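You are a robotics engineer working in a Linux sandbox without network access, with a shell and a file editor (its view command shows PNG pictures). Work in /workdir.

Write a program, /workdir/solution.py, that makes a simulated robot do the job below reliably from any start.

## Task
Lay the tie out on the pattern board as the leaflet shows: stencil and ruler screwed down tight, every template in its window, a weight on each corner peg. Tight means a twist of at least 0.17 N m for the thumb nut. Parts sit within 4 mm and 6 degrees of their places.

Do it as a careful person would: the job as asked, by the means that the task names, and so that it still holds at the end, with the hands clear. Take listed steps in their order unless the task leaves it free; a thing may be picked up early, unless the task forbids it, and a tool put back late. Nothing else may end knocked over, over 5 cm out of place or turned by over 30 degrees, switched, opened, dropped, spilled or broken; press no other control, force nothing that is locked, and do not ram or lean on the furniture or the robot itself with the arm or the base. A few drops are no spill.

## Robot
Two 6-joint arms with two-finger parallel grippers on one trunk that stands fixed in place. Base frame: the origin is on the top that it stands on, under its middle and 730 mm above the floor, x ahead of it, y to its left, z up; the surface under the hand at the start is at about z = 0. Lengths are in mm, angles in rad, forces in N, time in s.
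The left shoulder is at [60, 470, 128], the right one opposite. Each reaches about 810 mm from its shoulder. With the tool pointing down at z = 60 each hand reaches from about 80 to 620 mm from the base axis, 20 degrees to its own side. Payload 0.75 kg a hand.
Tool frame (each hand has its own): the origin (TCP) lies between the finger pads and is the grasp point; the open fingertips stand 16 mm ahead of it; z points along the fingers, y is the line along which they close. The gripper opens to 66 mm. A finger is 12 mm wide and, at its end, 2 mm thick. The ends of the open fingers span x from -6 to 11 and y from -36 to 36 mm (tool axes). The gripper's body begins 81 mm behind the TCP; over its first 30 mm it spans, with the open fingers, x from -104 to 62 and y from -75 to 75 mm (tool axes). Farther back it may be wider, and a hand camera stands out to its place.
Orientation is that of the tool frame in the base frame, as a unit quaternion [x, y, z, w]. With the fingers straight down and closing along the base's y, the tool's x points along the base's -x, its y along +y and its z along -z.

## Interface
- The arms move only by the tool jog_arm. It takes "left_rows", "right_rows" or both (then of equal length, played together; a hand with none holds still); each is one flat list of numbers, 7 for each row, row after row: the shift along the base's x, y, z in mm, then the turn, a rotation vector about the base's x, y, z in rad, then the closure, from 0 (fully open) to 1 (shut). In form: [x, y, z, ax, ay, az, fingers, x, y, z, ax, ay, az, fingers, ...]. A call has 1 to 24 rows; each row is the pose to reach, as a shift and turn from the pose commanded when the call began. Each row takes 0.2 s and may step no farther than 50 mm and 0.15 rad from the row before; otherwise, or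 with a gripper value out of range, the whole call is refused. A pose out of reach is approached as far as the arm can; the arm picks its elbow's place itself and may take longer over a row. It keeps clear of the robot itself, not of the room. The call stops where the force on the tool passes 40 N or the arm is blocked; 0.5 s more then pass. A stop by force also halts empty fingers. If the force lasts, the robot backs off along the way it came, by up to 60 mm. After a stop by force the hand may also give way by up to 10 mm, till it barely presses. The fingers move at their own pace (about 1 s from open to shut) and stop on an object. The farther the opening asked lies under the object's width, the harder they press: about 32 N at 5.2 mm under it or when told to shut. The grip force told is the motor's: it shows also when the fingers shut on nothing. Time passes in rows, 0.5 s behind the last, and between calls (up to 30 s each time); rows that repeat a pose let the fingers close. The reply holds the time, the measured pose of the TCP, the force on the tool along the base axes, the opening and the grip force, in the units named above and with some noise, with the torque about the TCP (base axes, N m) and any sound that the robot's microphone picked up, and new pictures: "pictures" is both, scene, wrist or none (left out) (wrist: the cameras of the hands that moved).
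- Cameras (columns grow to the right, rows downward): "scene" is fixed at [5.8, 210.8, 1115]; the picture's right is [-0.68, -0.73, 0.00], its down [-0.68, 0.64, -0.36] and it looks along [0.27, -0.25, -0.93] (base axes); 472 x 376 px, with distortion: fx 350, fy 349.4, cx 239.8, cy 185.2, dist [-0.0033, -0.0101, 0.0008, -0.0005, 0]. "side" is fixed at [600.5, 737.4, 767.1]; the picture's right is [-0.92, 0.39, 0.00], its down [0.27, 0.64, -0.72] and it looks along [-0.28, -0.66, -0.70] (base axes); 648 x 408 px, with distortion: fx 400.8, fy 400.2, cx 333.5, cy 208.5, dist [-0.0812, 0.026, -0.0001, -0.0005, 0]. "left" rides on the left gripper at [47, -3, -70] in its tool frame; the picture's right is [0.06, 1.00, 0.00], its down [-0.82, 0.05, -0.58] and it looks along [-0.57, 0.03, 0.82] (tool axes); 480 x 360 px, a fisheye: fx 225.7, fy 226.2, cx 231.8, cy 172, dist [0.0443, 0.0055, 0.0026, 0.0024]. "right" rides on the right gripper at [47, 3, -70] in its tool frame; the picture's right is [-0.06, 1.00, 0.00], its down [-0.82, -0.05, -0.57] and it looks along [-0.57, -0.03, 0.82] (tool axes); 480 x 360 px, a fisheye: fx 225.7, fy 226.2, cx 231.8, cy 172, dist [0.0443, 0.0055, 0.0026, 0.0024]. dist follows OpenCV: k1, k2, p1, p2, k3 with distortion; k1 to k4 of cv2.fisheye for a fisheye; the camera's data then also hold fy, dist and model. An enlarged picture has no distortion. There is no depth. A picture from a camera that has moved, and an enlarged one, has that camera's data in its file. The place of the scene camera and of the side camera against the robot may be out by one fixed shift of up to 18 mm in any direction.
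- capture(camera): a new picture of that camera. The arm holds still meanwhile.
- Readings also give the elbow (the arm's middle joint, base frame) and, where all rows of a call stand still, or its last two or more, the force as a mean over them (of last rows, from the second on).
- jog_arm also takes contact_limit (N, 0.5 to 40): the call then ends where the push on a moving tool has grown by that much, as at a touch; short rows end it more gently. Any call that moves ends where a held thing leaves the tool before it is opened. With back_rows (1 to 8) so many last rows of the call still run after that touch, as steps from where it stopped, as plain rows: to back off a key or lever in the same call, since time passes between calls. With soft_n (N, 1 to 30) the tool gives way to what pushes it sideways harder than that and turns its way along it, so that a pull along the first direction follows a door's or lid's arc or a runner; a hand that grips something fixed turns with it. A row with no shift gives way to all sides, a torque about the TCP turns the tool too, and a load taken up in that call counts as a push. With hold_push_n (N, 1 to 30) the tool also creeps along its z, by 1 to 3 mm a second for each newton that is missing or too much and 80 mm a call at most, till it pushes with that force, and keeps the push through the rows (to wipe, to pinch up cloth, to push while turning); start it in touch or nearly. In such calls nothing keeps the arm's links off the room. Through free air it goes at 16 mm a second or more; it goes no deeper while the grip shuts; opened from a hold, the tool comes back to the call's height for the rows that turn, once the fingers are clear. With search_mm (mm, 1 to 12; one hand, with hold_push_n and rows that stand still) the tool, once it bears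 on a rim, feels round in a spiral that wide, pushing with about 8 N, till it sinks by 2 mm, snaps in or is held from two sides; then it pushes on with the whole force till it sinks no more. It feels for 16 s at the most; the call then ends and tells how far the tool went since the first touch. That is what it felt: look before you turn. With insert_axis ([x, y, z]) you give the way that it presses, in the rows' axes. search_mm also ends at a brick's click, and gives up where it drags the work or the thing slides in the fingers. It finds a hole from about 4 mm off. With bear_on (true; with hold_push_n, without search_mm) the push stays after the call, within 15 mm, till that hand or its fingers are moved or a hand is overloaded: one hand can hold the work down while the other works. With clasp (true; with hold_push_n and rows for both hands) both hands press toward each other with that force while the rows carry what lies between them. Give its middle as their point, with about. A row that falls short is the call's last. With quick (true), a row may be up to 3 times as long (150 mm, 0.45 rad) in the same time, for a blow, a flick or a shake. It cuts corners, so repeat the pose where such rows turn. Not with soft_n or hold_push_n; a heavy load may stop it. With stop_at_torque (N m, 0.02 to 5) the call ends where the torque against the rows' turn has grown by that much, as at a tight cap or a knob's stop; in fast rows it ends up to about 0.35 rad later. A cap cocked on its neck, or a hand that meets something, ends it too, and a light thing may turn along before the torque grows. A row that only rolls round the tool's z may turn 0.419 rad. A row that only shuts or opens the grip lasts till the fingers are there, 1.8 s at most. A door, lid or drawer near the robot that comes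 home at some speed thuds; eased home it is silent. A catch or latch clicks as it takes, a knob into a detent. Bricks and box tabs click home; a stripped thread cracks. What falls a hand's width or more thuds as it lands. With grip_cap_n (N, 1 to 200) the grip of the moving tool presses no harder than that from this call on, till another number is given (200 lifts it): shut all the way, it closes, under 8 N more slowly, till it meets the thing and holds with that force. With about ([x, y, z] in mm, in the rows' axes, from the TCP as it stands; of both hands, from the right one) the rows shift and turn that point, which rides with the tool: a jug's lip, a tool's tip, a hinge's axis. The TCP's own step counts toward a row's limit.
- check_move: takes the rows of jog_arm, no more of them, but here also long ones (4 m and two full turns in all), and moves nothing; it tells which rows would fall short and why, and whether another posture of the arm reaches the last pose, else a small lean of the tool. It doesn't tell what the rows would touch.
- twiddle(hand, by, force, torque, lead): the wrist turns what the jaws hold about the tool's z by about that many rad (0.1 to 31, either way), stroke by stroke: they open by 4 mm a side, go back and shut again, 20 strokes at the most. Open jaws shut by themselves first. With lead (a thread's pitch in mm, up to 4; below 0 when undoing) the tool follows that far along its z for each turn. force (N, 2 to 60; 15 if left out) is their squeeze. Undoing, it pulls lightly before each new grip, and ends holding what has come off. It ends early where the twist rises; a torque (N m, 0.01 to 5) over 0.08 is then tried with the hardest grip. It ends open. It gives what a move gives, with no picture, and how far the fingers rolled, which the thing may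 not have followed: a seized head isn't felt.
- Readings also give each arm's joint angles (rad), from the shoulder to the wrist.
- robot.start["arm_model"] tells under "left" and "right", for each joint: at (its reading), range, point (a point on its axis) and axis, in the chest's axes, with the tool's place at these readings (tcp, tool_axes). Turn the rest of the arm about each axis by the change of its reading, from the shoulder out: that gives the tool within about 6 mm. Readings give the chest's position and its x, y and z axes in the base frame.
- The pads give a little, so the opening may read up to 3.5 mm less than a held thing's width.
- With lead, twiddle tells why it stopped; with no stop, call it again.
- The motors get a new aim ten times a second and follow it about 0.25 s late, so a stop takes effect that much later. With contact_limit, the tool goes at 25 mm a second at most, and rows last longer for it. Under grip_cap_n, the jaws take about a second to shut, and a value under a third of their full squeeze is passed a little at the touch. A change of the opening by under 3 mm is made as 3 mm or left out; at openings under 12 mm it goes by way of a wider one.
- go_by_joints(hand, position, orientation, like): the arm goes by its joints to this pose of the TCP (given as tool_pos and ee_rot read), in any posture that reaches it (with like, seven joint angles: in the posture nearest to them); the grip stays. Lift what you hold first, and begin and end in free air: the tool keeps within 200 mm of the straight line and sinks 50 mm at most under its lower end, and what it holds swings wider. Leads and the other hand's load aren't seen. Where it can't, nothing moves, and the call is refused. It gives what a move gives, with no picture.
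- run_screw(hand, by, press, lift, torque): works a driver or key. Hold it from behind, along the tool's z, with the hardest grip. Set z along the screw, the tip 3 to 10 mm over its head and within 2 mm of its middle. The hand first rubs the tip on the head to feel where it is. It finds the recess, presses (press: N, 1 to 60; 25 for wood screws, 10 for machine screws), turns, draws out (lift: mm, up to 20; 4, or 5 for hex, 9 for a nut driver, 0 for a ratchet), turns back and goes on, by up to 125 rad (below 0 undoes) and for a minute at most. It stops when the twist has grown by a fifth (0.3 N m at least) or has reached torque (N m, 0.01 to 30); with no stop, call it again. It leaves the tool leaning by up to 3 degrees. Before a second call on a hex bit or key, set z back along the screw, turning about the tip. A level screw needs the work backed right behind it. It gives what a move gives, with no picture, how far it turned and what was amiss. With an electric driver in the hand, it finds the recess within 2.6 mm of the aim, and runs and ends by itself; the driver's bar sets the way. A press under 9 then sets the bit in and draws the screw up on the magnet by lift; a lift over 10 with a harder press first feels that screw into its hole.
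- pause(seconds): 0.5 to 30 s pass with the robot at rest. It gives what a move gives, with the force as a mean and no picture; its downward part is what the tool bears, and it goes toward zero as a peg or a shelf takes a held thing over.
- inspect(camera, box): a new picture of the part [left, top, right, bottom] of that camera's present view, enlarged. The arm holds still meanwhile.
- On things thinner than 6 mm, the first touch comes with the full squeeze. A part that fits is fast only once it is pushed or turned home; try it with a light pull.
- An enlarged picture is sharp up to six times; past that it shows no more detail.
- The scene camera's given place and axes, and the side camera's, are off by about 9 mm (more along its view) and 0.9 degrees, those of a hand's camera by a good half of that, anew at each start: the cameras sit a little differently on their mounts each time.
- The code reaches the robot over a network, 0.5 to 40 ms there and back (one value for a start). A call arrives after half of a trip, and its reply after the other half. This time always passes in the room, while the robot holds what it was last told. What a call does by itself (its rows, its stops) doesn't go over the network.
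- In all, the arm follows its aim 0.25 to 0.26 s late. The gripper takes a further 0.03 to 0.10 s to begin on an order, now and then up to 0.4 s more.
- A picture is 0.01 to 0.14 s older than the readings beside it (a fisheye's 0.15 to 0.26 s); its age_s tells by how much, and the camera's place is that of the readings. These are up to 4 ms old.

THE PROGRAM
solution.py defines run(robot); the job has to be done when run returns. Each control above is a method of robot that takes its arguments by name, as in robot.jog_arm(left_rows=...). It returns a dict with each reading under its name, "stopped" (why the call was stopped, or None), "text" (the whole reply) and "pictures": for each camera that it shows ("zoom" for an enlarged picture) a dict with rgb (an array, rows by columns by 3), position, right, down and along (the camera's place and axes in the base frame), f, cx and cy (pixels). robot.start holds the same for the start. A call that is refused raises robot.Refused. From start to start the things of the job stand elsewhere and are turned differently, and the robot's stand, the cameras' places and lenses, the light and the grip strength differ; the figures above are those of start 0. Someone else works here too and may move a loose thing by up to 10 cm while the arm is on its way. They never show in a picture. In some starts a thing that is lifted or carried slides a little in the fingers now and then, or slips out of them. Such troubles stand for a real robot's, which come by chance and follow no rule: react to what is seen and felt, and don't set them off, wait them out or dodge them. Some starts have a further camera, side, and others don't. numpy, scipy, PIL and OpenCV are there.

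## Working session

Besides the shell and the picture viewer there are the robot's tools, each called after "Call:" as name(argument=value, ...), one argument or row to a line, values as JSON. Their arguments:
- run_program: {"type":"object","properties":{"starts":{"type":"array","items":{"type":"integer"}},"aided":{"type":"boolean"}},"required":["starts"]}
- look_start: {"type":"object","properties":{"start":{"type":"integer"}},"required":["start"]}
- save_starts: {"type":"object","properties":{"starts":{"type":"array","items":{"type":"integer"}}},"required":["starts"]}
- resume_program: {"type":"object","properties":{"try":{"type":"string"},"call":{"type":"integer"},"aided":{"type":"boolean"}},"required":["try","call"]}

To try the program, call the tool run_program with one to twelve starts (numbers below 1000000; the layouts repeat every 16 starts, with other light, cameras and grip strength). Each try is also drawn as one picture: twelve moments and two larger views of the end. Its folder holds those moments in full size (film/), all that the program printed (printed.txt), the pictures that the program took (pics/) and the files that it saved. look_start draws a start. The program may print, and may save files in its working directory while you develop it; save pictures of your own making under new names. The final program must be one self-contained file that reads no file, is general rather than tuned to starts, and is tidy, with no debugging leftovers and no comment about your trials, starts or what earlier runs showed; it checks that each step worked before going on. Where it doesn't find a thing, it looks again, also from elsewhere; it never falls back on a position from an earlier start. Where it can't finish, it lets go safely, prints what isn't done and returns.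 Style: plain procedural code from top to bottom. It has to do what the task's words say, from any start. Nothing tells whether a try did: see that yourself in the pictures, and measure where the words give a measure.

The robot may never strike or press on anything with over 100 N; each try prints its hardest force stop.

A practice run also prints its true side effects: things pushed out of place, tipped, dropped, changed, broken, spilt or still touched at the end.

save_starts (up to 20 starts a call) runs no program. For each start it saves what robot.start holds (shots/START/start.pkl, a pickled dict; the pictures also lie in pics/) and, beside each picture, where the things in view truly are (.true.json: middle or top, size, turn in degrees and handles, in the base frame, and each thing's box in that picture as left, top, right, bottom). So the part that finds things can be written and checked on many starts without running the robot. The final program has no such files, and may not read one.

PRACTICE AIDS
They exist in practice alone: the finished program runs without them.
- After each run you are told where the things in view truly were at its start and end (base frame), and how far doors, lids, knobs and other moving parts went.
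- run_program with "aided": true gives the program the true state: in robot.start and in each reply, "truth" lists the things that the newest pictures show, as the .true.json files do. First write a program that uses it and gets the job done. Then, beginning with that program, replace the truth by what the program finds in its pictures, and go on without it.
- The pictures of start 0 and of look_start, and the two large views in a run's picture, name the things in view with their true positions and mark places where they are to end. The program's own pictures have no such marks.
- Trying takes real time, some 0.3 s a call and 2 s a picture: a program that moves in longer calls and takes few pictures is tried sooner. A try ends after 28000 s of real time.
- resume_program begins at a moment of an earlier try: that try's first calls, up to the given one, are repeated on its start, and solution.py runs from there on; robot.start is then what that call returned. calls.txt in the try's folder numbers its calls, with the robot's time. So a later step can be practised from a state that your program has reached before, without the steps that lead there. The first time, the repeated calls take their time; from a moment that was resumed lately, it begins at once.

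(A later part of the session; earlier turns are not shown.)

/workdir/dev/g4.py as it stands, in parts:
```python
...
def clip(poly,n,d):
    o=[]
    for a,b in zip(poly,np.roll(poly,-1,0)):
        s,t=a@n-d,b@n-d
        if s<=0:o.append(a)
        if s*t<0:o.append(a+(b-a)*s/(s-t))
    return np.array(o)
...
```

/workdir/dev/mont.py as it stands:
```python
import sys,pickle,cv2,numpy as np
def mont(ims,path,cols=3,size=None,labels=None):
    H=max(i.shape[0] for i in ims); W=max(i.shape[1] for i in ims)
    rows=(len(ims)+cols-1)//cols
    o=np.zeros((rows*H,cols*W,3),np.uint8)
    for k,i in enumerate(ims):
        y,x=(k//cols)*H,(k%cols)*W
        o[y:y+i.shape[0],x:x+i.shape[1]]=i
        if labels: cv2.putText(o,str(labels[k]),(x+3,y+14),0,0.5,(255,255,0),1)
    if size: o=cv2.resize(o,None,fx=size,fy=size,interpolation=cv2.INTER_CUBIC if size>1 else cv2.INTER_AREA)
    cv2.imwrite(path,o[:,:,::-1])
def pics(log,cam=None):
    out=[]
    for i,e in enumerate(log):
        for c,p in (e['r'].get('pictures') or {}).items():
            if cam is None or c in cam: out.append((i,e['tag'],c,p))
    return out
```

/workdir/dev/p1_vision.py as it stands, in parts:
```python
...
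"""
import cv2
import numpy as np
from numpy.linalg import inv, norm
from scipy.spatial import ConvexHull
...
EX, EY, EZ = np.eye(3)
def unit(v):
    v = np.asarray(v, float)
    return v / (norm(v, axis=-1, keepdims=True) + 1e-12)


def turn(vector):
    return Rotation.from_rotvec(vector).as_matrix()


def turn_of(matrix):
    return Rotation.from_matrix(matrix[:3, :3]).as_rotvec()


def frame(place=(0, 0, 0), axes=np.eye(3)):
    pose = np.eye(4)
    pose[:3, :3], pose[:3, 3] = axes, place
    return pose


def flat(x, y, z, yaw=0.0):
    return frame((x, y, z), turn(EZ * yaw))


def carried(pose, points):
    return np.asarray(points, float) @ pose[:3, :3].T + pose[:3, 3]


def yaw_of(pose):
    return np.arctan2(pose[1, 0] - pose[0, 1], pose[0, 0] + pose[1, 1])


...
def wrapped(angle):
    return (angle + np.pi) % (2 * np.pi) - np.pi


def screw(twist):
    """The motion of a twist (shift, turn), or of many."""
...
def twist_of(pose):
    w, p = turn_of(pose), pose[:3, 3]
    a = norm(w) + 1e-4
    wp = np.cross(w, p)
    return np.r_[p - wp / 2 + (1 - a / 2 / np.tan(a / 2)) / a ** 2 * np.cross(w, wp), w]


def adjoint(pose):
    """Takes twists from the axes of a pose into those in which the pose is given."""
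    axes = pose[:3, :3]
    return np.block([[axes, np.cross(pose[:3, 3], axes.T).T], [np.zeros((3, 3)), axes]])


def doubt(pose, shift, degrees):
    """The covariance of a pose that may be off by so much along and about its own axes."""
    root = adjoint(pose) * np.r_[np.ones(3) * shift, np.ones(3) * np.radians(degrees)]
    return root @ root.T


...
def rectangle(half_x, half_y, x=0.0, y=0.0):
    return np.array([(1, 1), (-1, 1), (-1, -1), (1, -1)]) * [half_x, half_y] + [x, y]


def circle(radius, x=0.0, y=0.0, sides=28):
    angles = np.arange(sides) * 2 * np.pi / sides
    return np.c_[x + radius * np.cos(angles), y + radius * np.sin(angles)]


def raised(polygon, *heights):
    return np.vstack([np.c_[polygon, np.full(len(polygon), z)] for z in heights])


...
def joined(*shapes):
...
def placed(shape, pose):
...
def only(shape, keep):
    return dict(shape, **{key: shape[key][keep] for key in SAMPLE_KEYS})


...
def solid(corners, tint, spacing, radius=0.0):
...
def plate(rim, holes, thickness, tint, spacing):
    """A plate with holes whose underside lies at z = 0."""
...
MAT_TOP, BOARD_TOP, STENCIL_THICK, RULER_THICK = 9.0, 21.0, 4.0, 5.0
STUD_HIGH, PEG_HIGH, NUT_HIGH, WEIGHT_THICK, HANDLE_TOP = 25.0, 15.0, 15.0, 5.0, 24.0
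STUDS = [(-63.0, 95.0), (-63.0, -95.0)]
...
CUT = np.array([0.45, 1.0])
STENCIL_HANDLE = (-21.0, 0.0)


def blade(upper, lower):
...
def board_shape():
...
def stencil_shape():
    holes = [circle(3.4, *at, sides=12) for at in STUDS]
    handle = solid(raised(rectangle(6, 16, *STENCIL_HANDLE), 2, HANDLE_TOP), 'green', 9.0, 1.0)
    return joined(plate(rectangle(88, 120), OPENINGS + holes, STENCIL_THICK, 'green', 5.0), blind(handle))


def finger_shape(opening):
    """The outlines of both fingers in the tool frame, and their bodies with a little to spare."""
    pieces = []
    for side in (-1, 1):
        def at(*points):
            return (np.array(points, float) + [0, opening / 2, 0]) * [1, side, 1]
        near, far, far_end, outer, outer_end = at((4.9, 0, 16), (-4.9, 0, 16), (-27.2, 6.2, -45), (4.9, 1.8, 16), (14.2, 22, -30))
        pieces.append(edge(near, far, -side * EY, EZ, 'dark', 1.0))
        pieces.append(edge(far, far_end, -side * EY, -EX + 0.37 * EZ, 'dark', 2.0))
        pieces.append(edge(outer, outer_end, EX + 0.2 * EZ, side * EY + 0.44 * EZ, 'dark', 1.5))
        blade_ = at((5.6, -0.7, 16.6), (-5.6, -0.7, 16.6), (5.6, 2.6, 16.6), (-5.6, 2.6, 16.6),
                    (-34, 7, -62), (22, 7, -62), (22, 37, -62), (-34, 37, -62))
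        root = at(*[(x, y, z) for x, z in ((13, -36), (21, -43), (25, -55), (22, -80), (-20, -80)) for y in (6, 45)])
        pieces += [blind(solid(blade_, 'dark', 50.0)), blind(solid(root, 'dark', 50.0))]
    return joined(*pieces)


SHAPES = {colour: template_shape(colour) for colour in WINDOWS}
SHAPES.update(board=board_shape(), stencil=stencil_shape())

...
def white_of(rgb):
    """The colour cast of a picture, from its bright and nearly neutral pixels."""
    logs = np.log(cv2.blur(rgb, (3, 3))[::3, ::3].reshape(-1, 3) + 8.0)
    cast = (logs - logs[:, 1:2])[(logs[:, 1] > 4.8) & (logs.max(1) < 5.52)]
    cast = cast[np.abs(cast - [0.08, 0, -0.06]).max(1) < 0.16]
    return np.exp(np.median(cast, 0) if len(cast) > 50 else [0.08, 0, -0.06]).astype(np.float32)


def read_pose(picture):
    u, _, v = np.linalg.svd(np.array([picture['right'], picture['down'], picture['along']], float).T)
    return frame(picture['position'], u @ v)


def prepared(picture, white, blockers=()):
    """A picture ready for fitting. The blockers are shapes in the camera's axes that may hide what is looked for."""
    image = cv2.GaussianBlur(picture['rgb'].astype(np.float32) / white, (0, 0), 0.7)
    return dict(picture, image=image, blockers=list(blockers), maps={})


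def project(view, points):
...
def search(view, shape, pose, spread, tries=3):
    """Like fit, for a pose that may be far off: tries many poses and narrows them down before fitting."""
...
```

```bash
cd /workdir && grep -v "^left_\|^chest\|elbow\|joint" $(ls -d runs/*|tail -1)/printed.txt
```

```text
zero 8.8 [128.9, -60.6, 68.5] [-0.567, 0.824, -0.002, -0.001] [-0.5, -1.1, 1.3] 
zero 9.6 [128.9, -60.6, 68.4] [-0.567, 0.824, -0.002, -0.001] [-0.3, -0.9, 0.7] 
zero 10.3 [128.9, -60.7, 68.3] [-0.567, 0.824, -0.002, -0.001] [0.0, -1.9, 2.3] 
zero 11.0 [128.9, -60.7, 68.3] [-0.567, 0.824, -0.002, -0.001] [0.0, -1.8, 0.5] 
zero 11.7 [128.9, -60.7, 68.2] [-0.567, 0.824, -0.002, -0.002] [0.7, -0.7, 0.4] 
zero 12.5 [128.9, -60.8, 68.1] [-0.567, 0.824, -0.002, -0.002] [0.0, -1.3, 0.7] 
zero 13.2 [128.9, -60.8, 68.1] [-0.566, 0.825, -0.002, -0.002] [-0.1, -0.5, -0.2] 
zero 13.9 [129.1, -60.8, 68.1] [-0.566, 0.825, -0.002, -0.002] [0.0, -0.8, 0.6] 
zero 14.6 [129.1, -60.8, 68.0] [-0.566, 0.825, -0.002, -0.002] [-0.3, -1.5, 0.4] 
zero 15.4 [129.1, -60.9, 68.0] [-0.566, 0.825, -0.002, -0.002] [-0.3, -0.8, 0.1] 
zero8 17.5 [129.1, -60.9, 67.8] [-0.566, 0.825, -0.002, -0.002] [-0.2, -0.9, 1.0] 
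zero8 19.6 [129.1, -61.0, 67.6] [-0.566, 0.825, -0.003, -0.002] [0.2, -1.1, 0.5] 
zero8 21.7 [128.9, -61.2, 67.4] [-0.566, 0.825, -0.003, -0.002] [-1.2, -0.6, 1.7] 
zero8 23.9 [128.9, -61.2, 67.3] [-0.566, 0.825, -0.003, -0.002] [0.1, -0.6, 0.8] 
zero8 26.0 [128.9, -61.3, 67.1] [-0.566, 0.825, -0.003, -0.003] [0.2, -0.1, 0.1] 
zero8 28.1 [128.9, -61.3, 67.0] [-0.566, 0.825, -0.003, -0.003] [0.3, -1.3, 0.7] 
tiny 28.8 [128.9, -61.3, 67.0] [-0.566, 0.825, -0.003, -0.003] [-0.3, -0.4, 0.3] 
tiny 29.6 [128.9, -61.3, 66.9] [-0.566, 0.825, -0.003, -0.003] [-0.3, -0.9, 0.6] 
tiny 30.3 [128.9, -61.3, 66.9] [-0.566, 0.825, -0.003, -0.003] [0.5, -0.9, 0.3] 
tiny 31.0 [128.9, -61.2, 66.9] [-0.566, 0.825, -0.003, -0.003] [-0.4, -1.3, 0.6] 
tiny 31.7 [128.9, -61.2, 66.9] [-0.566, 0.825, -0.003, -0.003] [0.4, -1.4, 0.9] 
tiny 32.5 [128.9, -61.2, 66.9] [-0.566, 0.825, -0.003, -0.003] [0.3, -1.1, 1.0] 
tiny 33.2 [128.9, -61.2, 66.9] [-0.566, 0.825, -0.003, -0.003] [0.2, -1.0, 0.9] 
tiny 33.9 [128.9, -61.3, 66.8] [-0.565, 0.825, -0.003, -0.003] [-0.8, -0.3, 0.6] 
tiny 34.6 [128.9, -61.3, 66.8] [-0.565, 0.825, -0.003, -0.003] [-0.2, -0.9, 0.5] 
tiny 35.4 [128.9, -61.3, 66.7] [-0.565, 0.825, -0.003, -0.003] [-0.9, -0.9, 0.5] 
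roll 36.3 [129.3, -61.2, 66.7] [-0.581, 0.814, -0.004, -0.002] [-0.3, 0.9, 1.0] 
roll 37.2 [128.7, -61.4, 65.8] [-0.566, 0.824, -0.004, -0.005] [-0.6, -1.3, 0.4] 
roll 38.1 [129.0, -61.3, 65.8] [-0.582, 0.813, -0.004, -0.004] [-0.3, 0.1, 0.6] 
roll 39.0 [129.3, -61.2, 65.9] [-0.565, 0.825, -0.005, -0.003] [-0.4, -0.3, 0.1] 
roll 40.0 [128.8, -60.7, 65.8] [-0.584, 0.812, -0.002, -0.003] [-1.0, -0.2, 0.9] 
roll 40.9 [129.1, -60.9, 65.8] [-0.568, 0.823, -0.003, -0.003] [0.8, 0.8, -0.5] 
roll 41.8 [129.5, -61.0, 65.7] [-0.581, 0.814, -0.005, -0.002] [0.3, 0.0, 0.3] 
roll 42.7 [129.0, -60.7, 65.7] [-0.566, 0.824, -0.003, -0.003] [-0.5, 0.0, -0.2] 
roll 43.7 [129.4, -60.7, 65.6] [-0.582, 0.813, -0.004, -0.002] [-0.2, -0.3, 0.8] 
roll 44.6 [128.8, -61.4, 65.6] [-0.565, 0.825, -0.004, -0.004] [0.1, -0.8, 0.0] 
touch 48.3 [129.2, -58.6, 15.6] [-0.565, 0.825, 0.0, 0.0] [-0.5, -1.8, -0.3] stopped in row 16 (right hand): the force on the tool changed by as much as was asked; the commanded pose now lies on the row's line, as far along as the tool got
time_s: 48.3
right_tool_pos: [129.2, -58.6, 15.6]
right_ee_rot: [-0.565, 0.825, 0.0, 0.0]
right_ft_force: [-0.5, -1.8, -0.3]
right_wrist_torque: [0.09, 0.02, 0.02]
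right_gripper_width: 0.0
right_grasp_force: 23.5
stopped in row 16 (right hand): the force on the tool changed by as much as was asked; the commanded pose now lies on the row's line, as far along as the tool got
press 49.4 [129.4, -58.5, 15.6] [-0.565, 0.825, 0.0, 0.0] [-0.4, -2.4, 4.3] 
press 50.5 [129.4, -58.5, 15.6] [-0.565, 0.825, 0.0, 0.0] [-0.2, -5.3, 8.7] 
press 51.6 [129.4, -58.5, 15.6] [-0.565, 0.825, 0.0, 0.0] [-0.4, -6.0, 13.6] 
press 52.8 [129.4, -58.5, 15.6] [-0.565, 0.825, 0.001, 0.001] [-1.7, -8.0, 19.3] 
press 53.9 [129.4, -58.5, 15.5] [-0.565, 0.825, 0.001, 0.001] [-1.3, -10.4, 23.3] 
press 55.0 [129.3, -58.5, 15.6] [-0.565, 0.825, 0.001, 0.002] [-1.7, -10.8, 27.6] 
press 56.1 [129.3, -58.6, 15.5] [-0.565, 0.825, 0.003, 0.002] [-2.5, -14.3, 35.7] 
press 57.1 [128.1, -58.5, 15.7] [-0.566, 0.824, 0.002, 0.003] [0.2, -0.2, 0.5] stopped in row 3 (right hand): the force on the tool passed its limit at 44 N (the readings are from after the stop); the commanded pose is now the measured one
drag 58.2 [129.7, -59.1, 15.5] [-0.566, 0.824, 0.002, 0.003] [-1.0, -1.7, -0.7] 
drag 59.3 [132.7, -59.6, 15.7] [-0.566, 0.824, 0.002, 0.002] [-1.1, -2.6, -0.7] 
drag 60.5 [135.2, -60.1, 15.7] [-0.566, 0.824, 0.002, 0.002] [-0.4, -3.4, 0.0] 
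drag 61.6 [138.9, -60.3, 16.3] [-0.566, 0.825, 0.002, 0.003] [-0.8, -2.8, -0.4] 
drag 62.7 [141.8, -59.8, 17.5] [-0.566, 0.825, 0.003, 0.003] [-1.9, -4.6, 0.7] 
drag 63.8 [144.4, -59.6, 17.1] [-0.566, 0.824, 0.003, 0.003] [-1.4, -4.3, 0.0] 
drag 65.0 [147.2, -59.8, 17.0] [-0.566, 0.824, 0.003, 0.002] [-0.8, -3.4, -0.3] 
drag 66.1 [150.4, -60.1, 16.6] [-0.566, 0.824, 0.003, 0.002] [-0.5, -3.1, -0.8] 
unpress 67.2 [150.7, -59.7, 17.5] [-0.566, 0.824, 0.002, 0.002] [-0.7, -2.6, -0.3] 
unpress 68.3 [150.5, -60.7, 17.9] [-0.566, 0.824, 0.0, 0.0] [-0.8, -1.3, -0.6] 
unpress 69.5 [150.3, -61.8, 18.3] [-0.566, 0.824, -0.002, -0.003] [-1.3, -0.5, -1.9] 
unpress 70.6 [150.3, -62.1, 19.7] [-0.566, 0.824, -0.004, -0.004] [1.4, -1.0, -1.7] 
unpress 71.7 [150.6, -61.9, 21.8] [-0.566, 0.824, -0.005, -0.005] [-0.8, -0.3, -2.4] 
unpress 72.8 [150.9, -61.3, 24.4] [-0.566, 0.824, -0.005, -0.005] [-0.5, 0.2, -1.7] 
unpress 74.0 [150.8, -61.5, 27.9] [-0.566, 0.825, -0.005, -0.006] [0.5, -0.4, -2.2] 
unpress 75.1 [150.6, -61.7, 31.5] [-0.566, 0.825, -0.005, -0.005] [-0.8, -0.3, -2.8] 
unpress 76.2 [150.9, -61.3, 34.1] [-0.566, 0.825, -0.005, -0.005] [-1.0, 0.0, -2.4] 
unpress 77.3 [150.9, -61.3, 37.2] [-0.566, 0.825, -0.005, -0.005] [0.5, 0.2, -2.3] 
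hold 79.8 [152.6, -54.2, 32.8] [-0.566, 0.824, 0.007, 0.007] [0.0, 0.4, 1.1] 
time_s: 79.8
right_tool_pos: [152.6, -54.2, 32.8]
right_ee_rot: [-0.566, 0.824, 0.007, 0.007]
right_ft_force: [0.0, 0.4, 1.1]
right_mean force: [-0.11, 0.33, 0.0]
right_wrist_torque: [-0.06, -0.01, 0.01]
right_gripper_width: 0.0
right_grasp_force: 0.1
stops so far: 1, the hardest at 44 N
after 81.0 [152.6, -54.3, 32.5] [-0.566, 0.824, 0.007, 0.007] [0.2, 0.4, 0.9] 
after 82.1 [152.6, -54.4, 32.3] [-0.566, 0.824, 0.007, 0.007] [-0.4, -1.0, 1.3] 
after 83.2 [152.6, -54.5, 32.1] [-0.566, 0.825, 0.006, 0.006] [-0.7, 1.0, 0.7] 
after 84.3 [152.6, -54.7, 31.9] [-0.566, 0.825, 0.006, 0.006] [-1.2, 0.8, 0.3] 
unpress 85.5 [152.5, -55.8, 31.8] [-0.566, 0.824, 0.005, 0.004] [0.2, 0.5, -0.1] 
unpress 86.6 [152.1, -57.7, 31.8] [-0.566, 0.825, 0.002, 0.001] [-1.7, 0.0, -0.1] 
unpress 87.7 [151.8, -59.1, 32.0] [-0.566, 0.825, -0.001, -0.002] [-0.7, -0.1, -1.7] 
unpress 88.8 [151.5, -60.6, 32.4] [-0.566, 0.825, -0.004, -0.005] [0.8, 0.4, -2.8] 
unpress 90.0 [151.3, -60.6, 35.0] [-0.566, 0.825, -0.005, -0.005] [0.4, 0.1, -2.1] 
unpress 91.1 [151.5, -60.7, 38.2] [-0.566, 0.825, -0.005, -0.005] [-0.3, 0.1, -1.3] 
```

```bash
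cd /workdir && df -h . | tail -1; du -sh runs/*; ls runs/006_start4/pics | head -12; head -5 runs/006_start4/calls.txt; cat runs/006_start4/pics/$(ls runs/006_start4/pics | grep json | sed -n 12p) | head -c 900; echo; cat dev/g7.py; python3 - <<'E'
import pickle
s=pickle.load(open('/workdir/shots/0/start.pkl','rb'))
print(s.keys())
for c,p in s['pictures'].items(): print(c,{k:v for k,v in p.items() if k!='rgb'})
E
```

```text
/dev/vda        252G  1.9G   80G   3% /
1.3M	runs/002_start2
7.3M	runs/003_start0
27M	runs/004_start0
63M	runs/005_start3
108M	runs/006_start12
103M	runs/006_start4
100M	runs/006_start8
6.1M	runs/007_start4
6.4M	runs/007_start9
4.9M	runs/008_start0
000_left.json
000_left.png
000_right.json
000_right.png
000_scene.json
000_scene.png
000_side.json
000_side.png
006_right.json
006_right.png
007_zoom.json
007_zoom.png
1 3.2 s jog_arm
2 5.5 s jog_arm
3 6.8 s jog_arm
4 7.7 s jog_arm
5 7.7 s capture
{"position": [297.5, -122.1, 146.8], "right": [-0.7565, 0.654, -0.0002], "down": [0.531, 0.6144, 0.5837], "along": [0.3818, 0.4414, -0.812], "f": 350.0, "cx": 239.3, "cy": 154.3, "age_s": 0.208}
import sys; sys.path.insert(0,'dev')
from mont import *; from eng0 import *
np.set_printoptions(suppress=True,precision=2,linewidth=160)
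x0=np.array([4.3,0,2.0, -17.,6.0, 11.,28., 16.])
def model(x,w):
    a,yi,yo,fx,fy,nx,ny,zo=x; A=Acc()
    for s in(-1,1):
        f=lambda X,Y,Z:[X,s*(w/2+Y),Z]
        if w>25: A.seg(f(a,yi,16),f(-a,yi,16),8,m=.15)
        else: A.seg(f(a,yi,16),f(-a,yi,16),8,m=.15,v=False)
        A.seg(f(-a,yi,16),f(fx,fy,-45),30,m=.04,v=w>5)
        A.seg(f(a,yo,zo),f(nx,ny,-30),30,m=.04)
    return A.out()
G=[]
for run in('005_start3','006_start4','006_start8','006_start12'):
    L=pickle.load(open(f'runs/{run}/log.pkl','rb'))
    for h in('left','right'):
        V=[]
        for i,t,c,p in pics(L):
            if t=='fing' and L[i]['kw']['camera']==h and L[i]['st'][h+'_gripper_width']>5: V.append((p,L[i]['st'][h+'_gripper_width'],inv(tool_pose(L[i]['st'],h))@cam_pose(p)))
        X0=V[0][2]; p,w,_=V[0]; P,D,K,Vv=model(x0,w)
        g=cv2.GaussianBlur(np.log(p['rgb'].mean(-1).astype(np.float32)+20),(0,0),2); gx,gy=cv2.Sobel(g,5,1,0),cv2.Sobel(g,5,0,1)
        uv,nn=normals(p,inv(X0),P,D); sg=np.r_[np.tile([-1]*8+[-1]*30+[1]*30,1),np.tile([1]*8+[1]*30+[-1]*30,1)]
        d=np.stack(np.meshgrid(np.arange(-12,12.1,1),np.arange(-12,12.1,1),np.arange(-22,22.1,1.5)),-1).reshape(-1,3)
        U=project(p,app(inv(X0),P)[None]-d[:,None]).astype(np.float32)
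        sc=np.abs(cv2.remap(gx,U[...,0],U[...,1],1)*nn[:,0]+cv2.remap(gy,U[...,0],U[...,1],1)*nn[:,1]).sum(1)
        G.append([run,h,V,X0,X0@frame(p=d[sc.argmax()])])
x=x0.copy()
for reach in(10,8,6,4,3,2,2):
    M=[]
    for run,h,V,X0,X in G:
        m=[]
        for p,w,_ in V:
            P,D,K,Vv=model(x,w); uv,nn=normals(p,inv(X),P,D); d,ok=measure(p,uv,nn,K,reach); ok&=Vv; m.append((ok,(uv+d[:,None]*nn)[ok],nn[ok]))
        M.append(m)
    def res(v):
        o=[(v[:8]-x0)*[0,100,0,0,0,0,0,100]]
        for i,(g,m) in enumerate(zip(G,M)):
            X=g[4]@dT(v[8+6*i:14+6*i]*[1,1,1,.01,.01,.01])
            for (p,w,_),(ok,q,nn) in zip(g[2],m): o.append(((project(p,app(inv(X),model(v[:8],w)[0][ok]))-q)*nn).sum(1))
            o.append(np.degrees(Rot.from_matrix(g[3][:3,:3].T@X[:3,:3]).as_rotvec())*0.8)
        return np.concatenate(o)
    r=least_squares(res,np.r_[x,np.zeros(6*len(G))],loss='soft_l1' if reach>3 else 'cauchy',f_scale=0.5,max_nfev=6)
    x=r.x[:8]
    for i,g in enumerate(G): g[4]=g[4]@dT(r.x[8+6*i:14+6*i]*[1,1,1,.01,.01,.01])
    print(x,np.median(np.abs(r.fun)))
for run,h,V,X0,X in G: print(run,h,X[:3,3]-X0[:3,3],(inv(X0)@X)[:3,3],np.degrees(Rot.from_matrix(X[:3,:3]@X0[:3,:3].T).as_rotvec()))
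pickle.dump({(g[0],g[1]):g[4] for g in G},open('dev/mounts.pkl','wb'))
mont([draw(g[2][k][0],inv(g[4]),lambda x,c:model(x,g[2][k][1]),x,1) for g in G[2:6] for k in(1,5)],'v/a.png',4,0.9)
dict_keys(['stopped', 'text', 'time_s', 'left_tool_pos', 'left_ee_rot', 'left_ft_force', 'left_wrist_torque', 'left_gripper_width', 'left_grasp_force', 'left_joint angles', 'left_elbow', 'right_tool_pos', 'right_ee_rot', 'right_ft_force', 'right_wrist_torque', 'right_gripper_width', 'right_grasp_force', 'right_joint angles', 'right_elbow', 'chest position', 'chest axes', 'pictures', 'arm_model'])
scene {'position': array([   5.8,  210.8, 1115. ]), 'right': array([-0.6829, -0.7305,  0.    ]), 'down': array([-0.6802,  0.6358, -0.3648]), 'along': array([ 0.2665, -0.2491, -0.9311]), 'f': 350.0, 'cx': 239.8, 'cy': 185.2, 'fy': 349.4, 'dist': array([-0.0033, -0.0101,  0.0008, -0.0005,  0.    ]), 'model': 'radial', 'age_s': 0.118}
right {'position': array([ 320.6, -278.1,  322.5]), 'right': array([ 0.0577,  0.9982, -0.0098]), 'down': array([ 0.8255, -0.0421,  0.5629]), 'along': array([ 0.5615, -0.0405, -0.8265]), 'f': 225.7, 'cx': 231.8, 'cy': 172.0, 'fy': 226.2, 'dist': array([0.0443, 0.0055, 0.0026, 0.0024]), 'model': 'fisheye', 'age_s': 0.2}
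left {'position': array([240.9,   4.7, 290.1]), 'right': array([-0.0524,  0.9984,  0.0206]), 'down': array([0.8225, 0.0315, 0.5678]), 'along': array([ 0.5663,  0.0468, -0.8229]), 'f': 225.7, 'cx': 231.8, 'cy': 172.0, 'fy': 226.2, 'dist': array([0.0443, 0.0055, 0.0026, 0.0024]), 'model': 'fisheye', 'age_s': 0.218}
side {'position': array([600.5, 737.4, 767.1]), 'right': array([-0.9208,  0.3901,  0.    ]), 'down': array([ 0.2721,  0.6423, -0.7166]), 'along': array([-0.2795, -0.6598, -0.6975]), 'f': 400.8, 'cx': 333.5, 'cy': 208.5, 'fy': 400.2, 'dist': array([-0.0812,  0.026 , -0.0001, -0.0005,  0.    ]), 'model': 'radial', 'age_s': 0.074}
```

```bash
cd /workdir && python3 - <<'E'
s=open('dev/p1_vision.py').read()
s=s.replace("import cv2\nimport numpy as np\n","from types import SimpleNamespace\n\nimport cv2\nimport numpy as np\n")
s=s.replace("""            return (np.array(points, float) + [0, opening / 2, 0]) * [1, side, 1]""","""            return (np.array(points, float) + [PAD_X, opening / 2, 0]) * [1, side, 1] + EZ * (TIP - 16)""")
s=s.replace("""STENCIL_HANDLE = (-21.0, 0.0)
""","""STENCIL_HANDLE = (-21.0, 0.0)
PAD_X, TIP = 3.1, 17.8
""")
s=s.replace('''def finger_shape(opening):''','''def ruler_shape():
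    holes = [circle(3.4, 0, y, sides=12) for _, y in STUDS]
    stripe = plate(rectangle(15, 113), [rectangle(12, 110)], 0.02, 'stripe', 4.0)
    return joined(plate(rectangle(22.5, 120), holes, RULER_THICK, 'pale', 5.0), placed(stripe, frame(EZ * RULER_THICK)))


def nut_shape():
    bore = plate(circle(12.3), [circle(3.25, sides=12)], NUT_HIGH, 'brass', 2.0)
    return joined(solid(raised(circle(12.3), 0, NUT_HIGH), 'brass', 1.5), only(bore, norm(bore['point'][:, :2], axis=1) < 5))


def finger_shape(opening):''')
s=s.replace("SHAPES.update(board=board_shape(), stencil=stencil_shape())","""SHAPES.update(board=board_shape(), stencil=stencil_shape(), ruler=ruler_shape(), nut=nut_shape(),
              weight=plate(circle(25), [circle(9, sides=16)], WEIGHT_THICK, 'steel', 2.5))""")
s=s.replace('''def read_pose(picture):
    u, _, v = np.linalg.svd(np.array([picture['right'], picture['down'], picture['along']], float).T)
    return frame(picture['position'], u @ v)''','''def read_pose(picture):
    return frame(picture['position'], squared([picture['right'], picture['down'], picture['along']]))''')
s=s.replace('''def frame(place''','''def squared(axes):
    u, _, v = np.linalg.svd(np.array(axes, float).T)
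    return u @ v


def frame(place''',1)
open('dev/p1_vision.py','w').write(s)
E
cat > dev/p2_arm.py <<'E'


# ---------------------------------------------------------------- the arms

JOINTS = [0, 1, 3, 4, 5, 6]
DOWN = frame(axes=np.diag([-1.0, 1.0, -1.0]))
WRIST, REACH, WIDEST = (0.0, 0.0, -200.0), 594.0, 66.0


def new_arm(robot, hand):
    model, chest = robot.start['arm_model'][hand], np.array(robot.start['chest position'], float)
    axes, points = unit(np.array(model['axis'])[JOINTS]), np.array(model['point'])[JOINTS] + chest
    arm = SimpleNamespace(robot=robot, hand=hand, side=np.sign(points[1, 1]), shoulder=points[1],
                          twists=np.c_[np.cross(points, axes), axes], zero=np.array(model['at'])[JOINTS],
                          home=frame(model['tcp'] + chest, squared(model['tool_axes'])),
                          limits=np.array(model['range'])[JOINTS], offsets=np.zeros(6), closure=0.0, held=None)
    note(arm, robot.start)
    picture = robot.start['pictures'][hand]
    arm.aim, arm.white = arm.angles, white_of(picture['rgb'])
    arm.mount = arm.given_mount = inv(arm.pose) @ read_pose(picture)
    return arm


def chain(arm, angles):
    """The tool's pose at these joint angles, and the twist that each joint gives it."""
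    pose, columns = np.eye(4), []
    for twist, motion in zip(arm.twists, screw(arm.twists * (angles - arm.zero)[:, None])):
        columns.append(adjoint(pose) @ twist)
        pose = pose @ motion
    return pose @ arm.home, np.array(columns).T


def solved(arm, pose, angles):
    """The joint angles near these that give this pose."""
    for _ in range(25):
        reached, jacobian = chain(arm, angles)
        step = np.linalg.lstsq(jacobian, twist_of(pose @ inv(reached)), rcond=1e-7)[0]
        angles = angles + step * min(1, 0.4 / (np.abs(step).max() + 1e-12))
        if np.abs(step).max() < 1e-4:
            break
    return angles


def bearing(arm, point):
    return np.arctan2(point[1] - arm.shoulder[1], point[0] - arm.shoulder[0])


def posture(arm, pose):
    """The joint angles for a pose of the tool, or None where the arm can't take it with some room to spare."""
    wrist = carried(pose, WRIST)
    if not 190 < norm(wrist - arm.shoulder) < REACH:
        return None
    way = bearing(arm, wrist)
    angles = solved(arm, pose, np.array([-way, 0.2, 1.6, 0.0, 1.3, wrapped(yaw_of(pose @ DOWN) - way)]))
    read = angles - arm.offsets
    within = np.all(read > arm.limits[:, 0] + 0.1) and np.all(read < arm.limits[:, 1] - 0.1)
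    if within and abs(read[3]) < 1.3 and read[4] > 0.25 and np.abs(chain(arm, angles)[0] - pose).max() < 0.01:
        return angles
    return None


def note(arm, reply):
    """Takes over a reply's readings. The pose reads finer than the joints, so the angles are taken from it."""
    hand = arm.hand
    read = frame(reply[hand + '_tool_pos'], Rotation.from_quat(reply[hand + '_ee_rot']).as_matrix())
    arm.angles = solved(arm, read, np.array(reply[hand + '_joint angles'])[JOINTS])
    arm.pose = chain(arm, arm.angles + arm.offsets)[0]
    arm.opening = reply[hand + '_gripper_width']
    return reply


def play(arm):
    """How far each joint's aim has to lead before friction lets it follow."""
    return np.array([4.5, 3 + 0.016 * norm((arm.pose[:3, 3] - arm.shoulder)[:2]), 3.5, 2, 2, 5]) / 1000


def jog(arm, aims, **options):
    """Sends the joints' aims, row by row, and keeps track of the last one."""
    for first in range(0, len(aims), 24):
        start, rows = chain(arm, arm.aim)[0], []
        for aim in aims[first:first + 24]:
            pose = chain(arm, aim)[0]
            rows += [*(pose - start)[:3, 3], *turn_of(pose @ inv(start)), arm.closure]
        reply = note(arm, arm.robot.jog_arm(**{arm.hand + '_rows': [float(value) for value in rows]}, **options))
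        arm.aim = arm.angles if reply['stopped'] else aim
        if reply['stopped']:
            break
    return reply


def route(arm, pose, step):
    """Joint angles, as they read, along a way to a pose that bends round the shoulder."""
    start, end = arm.angles + arm.offsets, posture(arm, pose)
    if end is None or norm((pose - arm.pose)[:3]) < 10 and norm(turn_of(pose @ inv(arm.pose))) < 0.3:
        end = solved(arm, pose, start)
    ends = np.array([(norm(p[:2] - arm.shoulder[:2]), bearing(arm, p), p[2]) for p in (arm.pose[:3, 3], pose[:3, 3])])
    length = norm((ends[1] - ends[0]) * [1, ends[:, 0].max(), 1])
    spin = max(norm(turn_of(pose @ inv(arm.pose))), abs((end - start) @ [-1, 0, 0, 0, 0, 1]), np.abs(end - start).max())
    count = int(max(length / step, spin / 0.1)) + 1
    path = []
    for share in np.arange(1, count + 1) / count:
        angles = start + share * (end - start)
        radius, way, z = ends[0] + share * (ends[1] - ends[0])
        place = (arm.shoulder[0] + radius * np.cos(way), arm.shoulder[1] + radius * np.sin(way), z)
        path.append(solved(arm, frame(place, chain(arm, angles)[0][:3, :3]), angles) - arm.offsets)
    return np.array(path)


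def move(arm, pose, step=30.0, **options):
    """Moves the tool to a pose, each joint's aim leading by its play."""
    path = route(arm, pose, step)
    way = np.diff(np.vstack([arm.angles, path]), axis=0)
    aims = path + play(arm) * np.clip(way * len(path) / 0.002, -1, 1)
    reply = jog(arm, np.vstack([aims, aims[-1:]]), **options)
    arm.aim = np.clip(arm.aim, arm.angles - play(arm), arm.angles + play(arm))
    return reply


def miss(arm, pose):
    """How far the tool is from a pose: sideways, in height, in yaw and in tilt."""
    shift, spin = (pose - arm.pose)[:3, 3], np.degrees(turn_of(pose @ inv(arm.pose)))
    return np.array([norm(shift[:2]), abs(shift[2]), abs(spin[2]), norm(spin[:2])])


def settle(arm, pose, within=(1.0, 1.0, 1.0, 1.5), tries=6):
    """Creeps up on a pose against the joints' friction. Only the joints that matter are driven."""
    scale = 1 / np.array([within[0], within[0], within[1], *np.radians([within[3], within[3], within[2]])])
    stuck = np.zeros(6)
    for _ in range(tries):
        if np.all(miss(arm, pose) < within):
            return True
        jacobian = chain(arm, arm.angles + arm.offsets)[1]
        jacobian = scale[:, None] * adjoint(frame(-arm.pose[:3, 3])) @ jacobian
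        error = scale * np.r_[(pose - arm.pose)[:3, 3], turn_of(pose @ inv(arm.pose))]
        wanted = np.linalg.solve(jacobian.T @ jacobian + np.eye(6) / 0.012 ** 2 / max(1, error @ error / 9), jacobian.T @ error)
        driven = np.abs(wanted) * norm(jacobian, axis=0) > 0.35
        before, lead = arm.angles, play(arm) * (1 + 0.25 * stuck)
        jog(arm, [before + driven * (wanted + np.sign(wanted) * lead)] * 2)
        arm.aim = np.clip(arm.aim, arm.angles - lead, arm.angles + lead)
        stuck = np.where(driven & ((arm.angles - before) * wanted < 0.3 * wanted ** 2), stuck + 1, 0)
    return bool(np.all(miss(arm, pose) < within))


def set_fingers(arm, opening, **options):
    arm.closure = float(np.clip(1 - opening / WIDEST, 0, 1))
    return jog(arm, [arm.aim] * 3, **options)


def pointing(x, y, z, yaw, lean=(0.0, 0.0)):
    """A pose of the tool that points down, or leans by a turn about a level axis."""
    return frame((x, y, z), turn([*lean, 0]) @ turn(EZ * yaw)) @ DOWN


def rest(arm):
    move(arm, pointing(arm.shoulder[0] + 250, arm.shoulder[1], 230, 0))


def look(arm, at=None, radius=0.0):
    """A picture of the hand's camera, enlarged round a point if one is given."""
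    blockers = [placed(finger_shape(arm.opening), inv(arm.mount))]
    eye = arm.pose @ arm.mount
    if at is None:
        picture = arm.lens = arm.robot.capture(camera=arm.hand)['pictures'][arm.hand]
    else:
        point = carried(inv(eye), at)
        half = np.clip(arm.lens['f'] * radius / norm(point), 40, 150)
        middle = np.clip(project(arm.lens, point), half, np.array(arm.lens['rgb'].shape[1::-1]) - half)
        box = [int(value) for value in (*(middle - half), *(middle + half))]
        picture = arm.robot.inspect(camera=arm.hand, box=box)['pictures']['zoom']
        eye = eye @ frame(axes=read_pose(arm.lens)[:3, :3].T @ read_pose(picture)[:3, :3])
    return dict(prepared(picture, arm.white, blockers), eye=eye)


# ---------------------------------------------------------------- calibration

# What may be off: the board's pose; then for each arm its joints' zeros and its camera's mount.
BOARD_DOUBT = np.r_[20, 20, 0.3, np.radians([0.1, 0.1, 2])]
ARM_DOUBT = np.r_[np.radians([1.2, 1, 1, 3, 2, 3]), 6, 6, 11, np.radians([0.6, 0.6, 0.6])]


def expected(job, arm, angles):
    """Where the hand's camera should see the board (without angles: its fingers), and how that varies with the errors."""
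    slope, first = np.zeros((6, 30)), 6 if arm.side > 0 else 18
    slope[:, first + 6:first + 12] = -np.eye(6)
    if angles is None:
        return inv(arm.mount), slope
    tool, jacobian = chain(arm, angles + arm.offsets)
    back = inv(tool @ arm.mount)
    slope[:, :6], slope[:, first:first + 6] = adjoint(back @ job.board), -adjoint(back) @ jacobian
    return back @ job.board, slope


def adjust(job):
    """Finds the errors that explain all sightings best."""
    for _ in range(3):
        normal = np.diag(np.r_[BOARD_DOUBT, ARM_DOUBT, ARM_DOUBT] ** -2)
        pull = -normal @ job.errors
        for arm, angles, seen, firmness in job.sightings:
            pose, slope = expected(job, arm, angles)
            off = twist_of(seen @ inv(pose))
            strain = off @ inv(inv(firmness) + slope @ job.spread @ slope.T) @ off
            weighted = slope.T @ firmness / (1 + strain / 30)
            normal, pull = normal + weighted @ slope, pull + weighted @ off
        job.errors = job.errors + np.linalg.solve(normal, pull)
        job.board = job.first_board @ screw(job.errors[:6])
        for arm, errors in zip(job.arms, job.errors[6:].reshape(2, 12)):
            arm.offsets, arm.mount = errors[:6], arm.given_mount @ screw(errors[6:])
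            arm.pose = chain(arm, arm.angles + arm.offsets)[0]
    job.spread = inv(normal)


def take_sighting(job, arm, of_fingers=False):
    view, angles = look(arm), None if of_fingers else arm.angles
    pose, slope = expected(job, arm, angles)
    slack = doubt(inv(arm.mount), 0.3, 0.4 if of_fingers else 0.1)
    spread = 2 * slope @ job.spread @ slope.T + 9 * slack
    if of_fingers:
        found = search(dict(view, blockers=[]), finger_shape(arm.opening), pose, spread)
    else:
        found = search(view, SHAPES['board'], pose, spread)
    if found['share'] > 0.62 and found['count'] > 40:
        job.sightings.append((arm, angles, found['pose'], inv(inv(found['told'] + inv(100 * spread)) + slack)))
        adjust(job)
        return True
    return False


def over_board(job, arm, x, y, z, roll, out=0.0, aside=0.0):
    """A pose over the arm's half of the board, rolled and leaning against the way in which the arm reaches."""
    place = carried(job.board, (x, arm.side * y, z))
    way = bearing(arm, place)
    return pointing(*place, way + arm.side * roll, (turn(EZ * way) @ [aside, -out, 0])[:2])


def calibrate(job, arm):
    """Finds the camera's mount from the fingers against the white board, and the joints' zeros from views of it."""
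    good = 0
    for y, roll, opening in ((90, 0.0, 66), (110, -0.4, 40), (100, 0.3, 54), (120, -0.2, 30)):
        if good < 2:
            move(arm, over_board(job, arm, -50, y, 70, roll))
            set_fingers(arm, opening)
            good += take_sighting(job, arm, of_fingers=True)
    set_fingers(arm, WIDEST)
    views = 0
    for stand in ((-50, 100, 130, 0, 0, 0), (-40, 110, 90, -1.3, 0, 0), (-20, 90, 80, -2.4, 0, 0), (-10, 20, 140, -2.2, 0.5, 0),
                  (-60, 150, 200, -0.6, -0.1, 0.25), (-20, 0, 110, 0, 0.5, -0.3), (-90, 170, 90, 0.2, -0.2, 0),
                  (-80, 60, 160, 1.0, 0.2, 0.3), (-40, 60, 80, 1.3, 0.1, -0.2), (10, 70, 70, 2.4, 0.1, 0),
                  (20, 130, 100, 1.9, 0.3, 0), (-60, 40, 70, 0.8, 0, 0)):
        pose = over_board(job, arm, *stand)
        if posture(arm, pose) is not None:
            move(arm, pose)
            set_fingers(arm, WIDEST)
            views += take_sighting(job, arm)
    rest(arm)
    return good > 0 and views >= 5
E
cat > dev/z_log.py <<'E'


# ---- dev harness
import pickle as _pk, traceback as _tb
LOG=[]; TRUTH={}; TAG=['']
class Proxy:
    def __init__(s,robot):
        s._r=robot; s.Refused=robot.Refused; s.start=robot.start; s._rec('start',{},robot.start)
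    def _rec(s,name,kw,r):
        q=dict(r); q['pictures']={c:dict(p,rgb=cv2.imencode('.png',p['rgb'],[cv2.IMWRITE_PNG_COMPRESSION,1])[1]) for c,p in (r.get('pictures') or {}).items()} if not getattr(s._r,'replay',0) else {}
        LOG.append(dict(name=name,kw=kw,r=q,tag=TAG[0]))
        if r.get('truth'): TRUTH['now']=r['truth']
        if r.get('stopped') and 'as much as was asked' not in r['stopped']: print('  [%d] STOPPED'%(len(LOG)-1),r['stopped'][:150])
        for l in r['text'].split('\n'):
            if name=='jog_arm' and ('reach' in l or 'short' in l or 'sound' in l or 'heard' in l): print('  [%d]'%(len(LOG)-1),l[:200])
    def __getattr__(s,name):
        def f(**kw):
            try: r=getattr(s._r,name)(**kw)
            except s._r.Refused as e:
                LOG.append(dict(name=name,kw=kw,r=None,tag=str(e))); print('REFUSED',name,e); raise
            s._rec(name,kw,r); return r
        return f
def dbg(*a):
    print('[%d]'%(len(LOG)-1),*[np.round(x,2) if isinstance(x,(np.ndarray,float)) else x for x in a])
_run=run
def run(robot):
    np.set_printoptions(suppress=True,precision=2,linewidth=200)
    try: _run(Proxy(robot))
    except Exception: print(_tb.format_exc())
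    if not getattr(robot,'replay',0): _pk.dump(LOG,open('log.pkl','wb'))
E
cat > dev/e6.py <<'E'

def run(robot):
    arms=[new_arm(robot,h) for h in('left','right')]
    T={}
    for t in robot.start['truth']: T.setdefault(t['name'],[]).append(t)
    b=T['pattern board'][0]['centre']; B=flat(b[0]+7,b[1]-9,21,0.01)
    job=SimpleNamespace(arms=arms,board=B,first_board=B,errors=np.zeros(30),spread=np.diag(np.r_[BOARD_DOUBT,ARM_DOUBT,ARM_DOUBT]**2),sightings=[])
    for a in arms: rest(a)
    TAG[0]='scene'; robot.capture(camera='scene')
    TAG[0]='cal'
    for a in arms: dbg(calibrate(job,a),len(job.sightings))
    dbg(job.board[:3,3],np.degrees(yaw_of(job.board)),b)
    for a in arms: dbg(np.degrees(a.offsets),a.mount[:3,3]-a.given_mount[:3,3])
    E=np.array([twist_of(a.mount@seen@inv(expected(job,a,q)[0])@inv(a.mount)) for a,q,seen,f in job.sightings if q is not None])
    dbg('rms',E[:,:3].std(0),np.degrees(E[:,3:].std(0)))
    a=arms[1]; rng=np.random.default_rng(0); TAG[0]='settle'
    for k in range(6):
        P=over_board(job,a,rng.uniform(-60,20),rng.uniform(40,120),60,rng.uniform(-1,1))
        move(a,P@frame((0,0,-30))); m0=miss(a,P@frame((0,0,-30))); move(a,P,8); m1=miss(a,P); n=len(LOG); ok=settle(a,P,(0.35,0.6,0.3,0.8),25); dbg('settle',m0,m1,ok,len(LOG)-n,miss(a,P))
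        move(a,P@frame((0,0,4)),2); dbg('    down4',(a.pose-P)[:3,3])
    rest(a)
    VIEWS=[]
    for a in arms:
        for x in (170,310,450):
            TAG[0]='lookout'; move(a,pointing(x,a.side*260,230,0)); v=look(a); VIEWS.append((len(LOG)-1,'lookout',a.hand,v['eye'],a.mount,a.opening,a.white))
        for t in robot.start['truth']:
            c=np.array(t['centre'])
            if t['name']=='pattern board' or (c[1]>100)!=(a.side>0): continue
            way=bearing(a,c); P=None
            for roll in ([1.57,-1.57] if 'nut' in t['name'] or c[0]>440 else [])+[rng.uniform(-1,1),0]:
                P=pointing(c[0],c[1],110 if 'nut' in t['name'] else 85,way+roll)
                if 'ruler' in t['name']: P=pointing(c[0],c[1],100,1.57)
                if posture(a,P) is not None: break
            TAG[0]='close'; move(a,P); settle(a,P,(2,2,2,2))
            for v in (look(a),look(a,c,max(t['size'][:2])*.5+15)): VIEWS.append((len(LOG)-2+(v.get('model')!='fisheye'),t['name'],a.hand,v['eye'],a.mount,a.opening,a.white))
        rest(a)
    _pk.dump((VIEWS,job.board),open('views.pkl','wb'))
E
cat > dev/mk.sh <<'E'
#!/bin/sh
# usage: mk.sh parts... ; builds solution.py with the dev harness
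cd /workdir && cat "$@" dev/z_log.py > solution.py && python3 -c "import solution"
E
chmod +x dev/mk.sh; dev/mk.sh dev/p1_vision.py dev/p2_arm.py dev/e6.py
```

```text
(no output)
```

Call:
run_program(
  starts=[0,7],
  aided=true,
)

```text
start 0: the program ran to its end; ended at 393 s after 327 calls; force stops 0; side effects: none; picture: runs/009_start0/film.png
truly, at the start (base frame, mm): pattern board middle [395.0, -10.0, 28.0], turned -90.0 degrees; tie stencil middle [427.0, 365.0, 21.0], turned -124.0 degrees; guide ruler middle [230.0, -10.0, 20.0], turned -90.0 degrees; knot template middle [510.0, -437.0, 21.0], turned -137.0 degrees; upper blade template middle [452.0, -275.0, 21.0], turned -176.0 degrees; middle blade template middle [303.0, -459.0, 19.0], turned 18.0 degrees; lower blade template middle [310.0, -260.0, 21.0], turned -100.0 degrees; tip template middle [408.0, -424.0, 21.0], turned -114.0 degrees; collar template middle [474.0, -335.0, 21.0], turned -110.0 degrees; collar template middle [391.0, -265.0, 21.0], turned -75.0 degrees; pattern weight middle [228.0, 175.0, 20.0], turned -90.0 degrees; pattern weight middle [228.0, -195.0, 20.0], turned -90.0 degrees; pattern weight middle [228.0, -285.0, 20.0], turned -90.0 degrees; pattern weight middle [228.0, -375.0, 20.0], turned -90.0 degrees; thumb nut middle [106.0, 351.0, 8.0], turned -86.0 degrees; thumb nut middle [212.0, 418.0, 17.0], turned -103.0 degrees
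truly, at the end (base frame, mm): pattern board middle [395.0, -10.0, 28.0], turned -90.0 degrees; tie stencil middle [427.0, 365.0, 21.0], turned -124.0 degrees; guide ruler middle [230.0, -10.0, 20.0], turned -90.0 degrees; knot template middle [510.0, -437.0, 21.0], turned -137.0 degrees; upper blade template middle [452.0, -275.0, 21.0], turned -176.0 degrees; middle blade template middle [303.0, -459.0, 19.0], turned 18.0 degrees; lower blade template middle [310.0, -260.0, 21.0], turned -100.0 degrees; tip template middle [408.0, -424.0, 21.0], turned -114.0 degrees; collar template middle [474.0, -335.0, 21.0], turned -110.0 degrees; collar template middle [391.0, -265.0, 21.0], turned -75.0 degrees; pattern weight middle [228.0, 175.0, 20.0], turned -90.0 degrees; pattern weight middle [228.0, -195.0, 20.0], turned -90.0 degrees; pattern weight middle [228.0, -285.0, 20.0], turned -90.0 degrees; pattern weight middle [228.0, -375.0, 20.0], turned -90.0 degrees; thumb nut middle [106.0, 351.0, 8.0], turned -86.0 degrees; thumb nut middle [212.0, 418.0, 17.0], turned -103.0 degrees
[53] False 12
[88] False 19
[88] [389.84 -11.01  21.19] -0.54 [395.0, -10.0, 28.0]
[88] [ 1.4   0.51  0.23 -3.23 -0.12  1.95] [ 5.16 -4.61 -7.21]
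[88] [-1.21  0.23  0.04  2.33  2.44  0.24] [0.69 3.07 2.11]
[88] rms [0.22 0.21 0.17] [0.07 0.05 0.06]
[115] settle [3.98 9.39 0.32 1.77] [1.7  5.93 0.21 0.63] False 25 [0.63 0.9  0.02 0.13]
[116]     down4 [ 1.2   0.14 -0.58]
[124] settle [0.71 0.46 0.11 2.32] [5.   1.71 0.01 0.18] True 6 [0.31 0.13 0.12 0.28]
[125]     down4 [ 0.13  1.79 -2.95]
[152] settle [2.05 1.4  0.12 1.25] [5.5  0.62 0.35 0.22] False 25 [1.62 0.13 0.01 0.22]
[153]     down4 [-0.78 -0.17 -2.94]
[171] settle [1.21 1.9  0.   1.62] [4.49 1.08 0.18 0.28] True 16 [0.22 0.32 0.09 0.11]
[172]     down4 [ 1.39  1.81 -1.63]
[199] settle [2.89 2.77 0.03 2.39] [4.69 1.52 0.09 0.13] False 25 [0.28 1.73 0.22 0.14]
[200]     down4 [-0.16 -1.11 -4.9 ]
[227] settle [4.44 3.96 0.54 1.17] [2.38 3.5  0.32 0.26] False 25 [0.16 0.65 0.3  0.16]
[228]     down4 [ 1.34  1.26 -0.97]

start 7: the program ran to its end; ended at 386 s after 326 calls; force stops 0; side effects: none; picture: runs/009_start7/film.png
truly, at the start (base frame, mm): pattern board middle [395.0, 40.0, 28.0], turned -90.0 degrees; tie stencil middle [385.0, 412.0, 21.0], turned 14.0 degrees; guide ruler middle [230.0, 40.0, 20.0], turned -90.0 degrees; knot template middle [391.0, -287.0, 21.0], turned -70.0 degrees; upper blade template middle [469.0, -212.0, 21.0], turned -105.0 degrees; middle blade template middle [327.0, -411.0, 18.0], turned 121.0 degrees; lower blade template middle [311.0, -233.0, 21.0], turned -153.0 degrees; tip template middle [441.0, -369.0, 21.0], turned -85.0 degrees; collar template middle [488.0, -277.0, 21.0], turned 95.0 degrees; collar template middle [391.0, -215.0, 21.0], turned -75.0 degrees; pattern weight middle [228.0, 225.0, 20.0], turned -90.0 degrees; pattern weight middle [228.0, -145.0,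 20.0], turned -90.0 degrees; pattern weight middle [228.0, -235.0, 20.0], turned -90.0 degrees; pattern weight middle [228.0, -325.0, 20.0], turned -90.0 degrees; thumb nut middle [120.0, 219.0, 8.0], turned 52.0 degrees; thumb nut middle [170.0, 353.0, 12.0], turned 85.0 degrees
truly, at the end (base frame, mm): pattern board middle [395.0, 40.0, 28.0], turned -90.0 degrees; tie stencil middle [385.0, 412.0, 21.0], turned 14.0 degrees; guide ruler middle [230.0, 40.0, 20.0], turned -90.0 degrees; knot template middle [391.0, -287.0, 21.0], turned -70.0 degrees; upper blade template middle [469.0, -212.0, 21.0], turned -105.0 degrees; middle blade template middle [327.0, -411.0, 18.0], turned 121.0 degrees; lower blade template middle [311.0, -233.0, 21.0], turned -153.0 degrees; tip template middle [441.0, -369.0, 21.0], turned -85.0 degrees; collar template middle [488.0, -277.0, 21.0], turned 95.0 degrees; collar template middle [391.0, -215.0, 21.0], turned -75.0 degrees; pattern weight middle [228.0, 225.0, 20.0], turned -90.0 degrees; pattern weight middle [228.0, -145.0, 20.0], turned -90.0 degrees; pattern weight middle [228.0, -235.0, 20.0], turned -90.0 degrees; pattern weight middle [228.0, -325.0, 20.0], turned -90.0 degrees; thumb nut middle [120.0, 219.0, 8.0], turned 52.0 degrees; thumb nut middle [170.0, 353.0, 12.0], turned 85.0 degrees
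[53] False 12
[88] False 19
[88] [394.69  35.14  21.27] -0.44 [395.0, 40.0, 28.0]
[88] [-1.36 -0.37  0.85  5.31 -1.85  1.47] [-0.27 -1.79 -1.91]
[88] [-0.49 -0.04  0.79 -0.64  0.63  2.44] [-0.29 -0.01 -9.22]
[88] rms [0.29 0.19 0.23] [0.06 0.08 0.08]
[113] settle [ 7.64 10.76  0.26  2.01] [3.46 1.16 0.17 0.58] True 23 [0.06 0.01 0.17 0.06]
[114]     down4 [ 0.54  0.64 -1.92]
[139] settle [1.   2.35 0.11 2.29] [4.16 0.76 0.16 0.27] True 23 [0.11 0.17 0.04 0.33]
[140]     down4 [ 0.28  0.91 -0.9 ]
[152] settle [2.62 5.53 0.09 1.4 ] [1.59 5.74 0.14 0.48] True 10 [0.23 0.21 0.04 0.13]
[153]     down4 [ 2.33  2.43 -1.46]
[180] settle [0.51 2.2  0.23 1.94] [3.45 2.07 0.32 0.53] False 25 [0.62 0.16 0.06 0.17]
[181]     down4 [-0.68 -0.82 -6.33]
  [182] right hand out of reach, approached as far as the arm can: row 15 (row 15: the arm is stretched; short by 6.0 mm and 0.087 rad)
[208] settle [4.62 5.64 5.07 2.65] [ 3.04 10.43  0.19  0.86] False 25 [1.38 4.02 0.06 0.84]
[209]     down4 [ 0.33  0.98 -5.33]
[224] settle [0.35 0.37 0.22 0.46] [0.21 2.64 0.16 0.31] True 13 [0.13 0.16 0.06 0.13]
[225]     down4 [ 0.42  0.96 -1.86]
```

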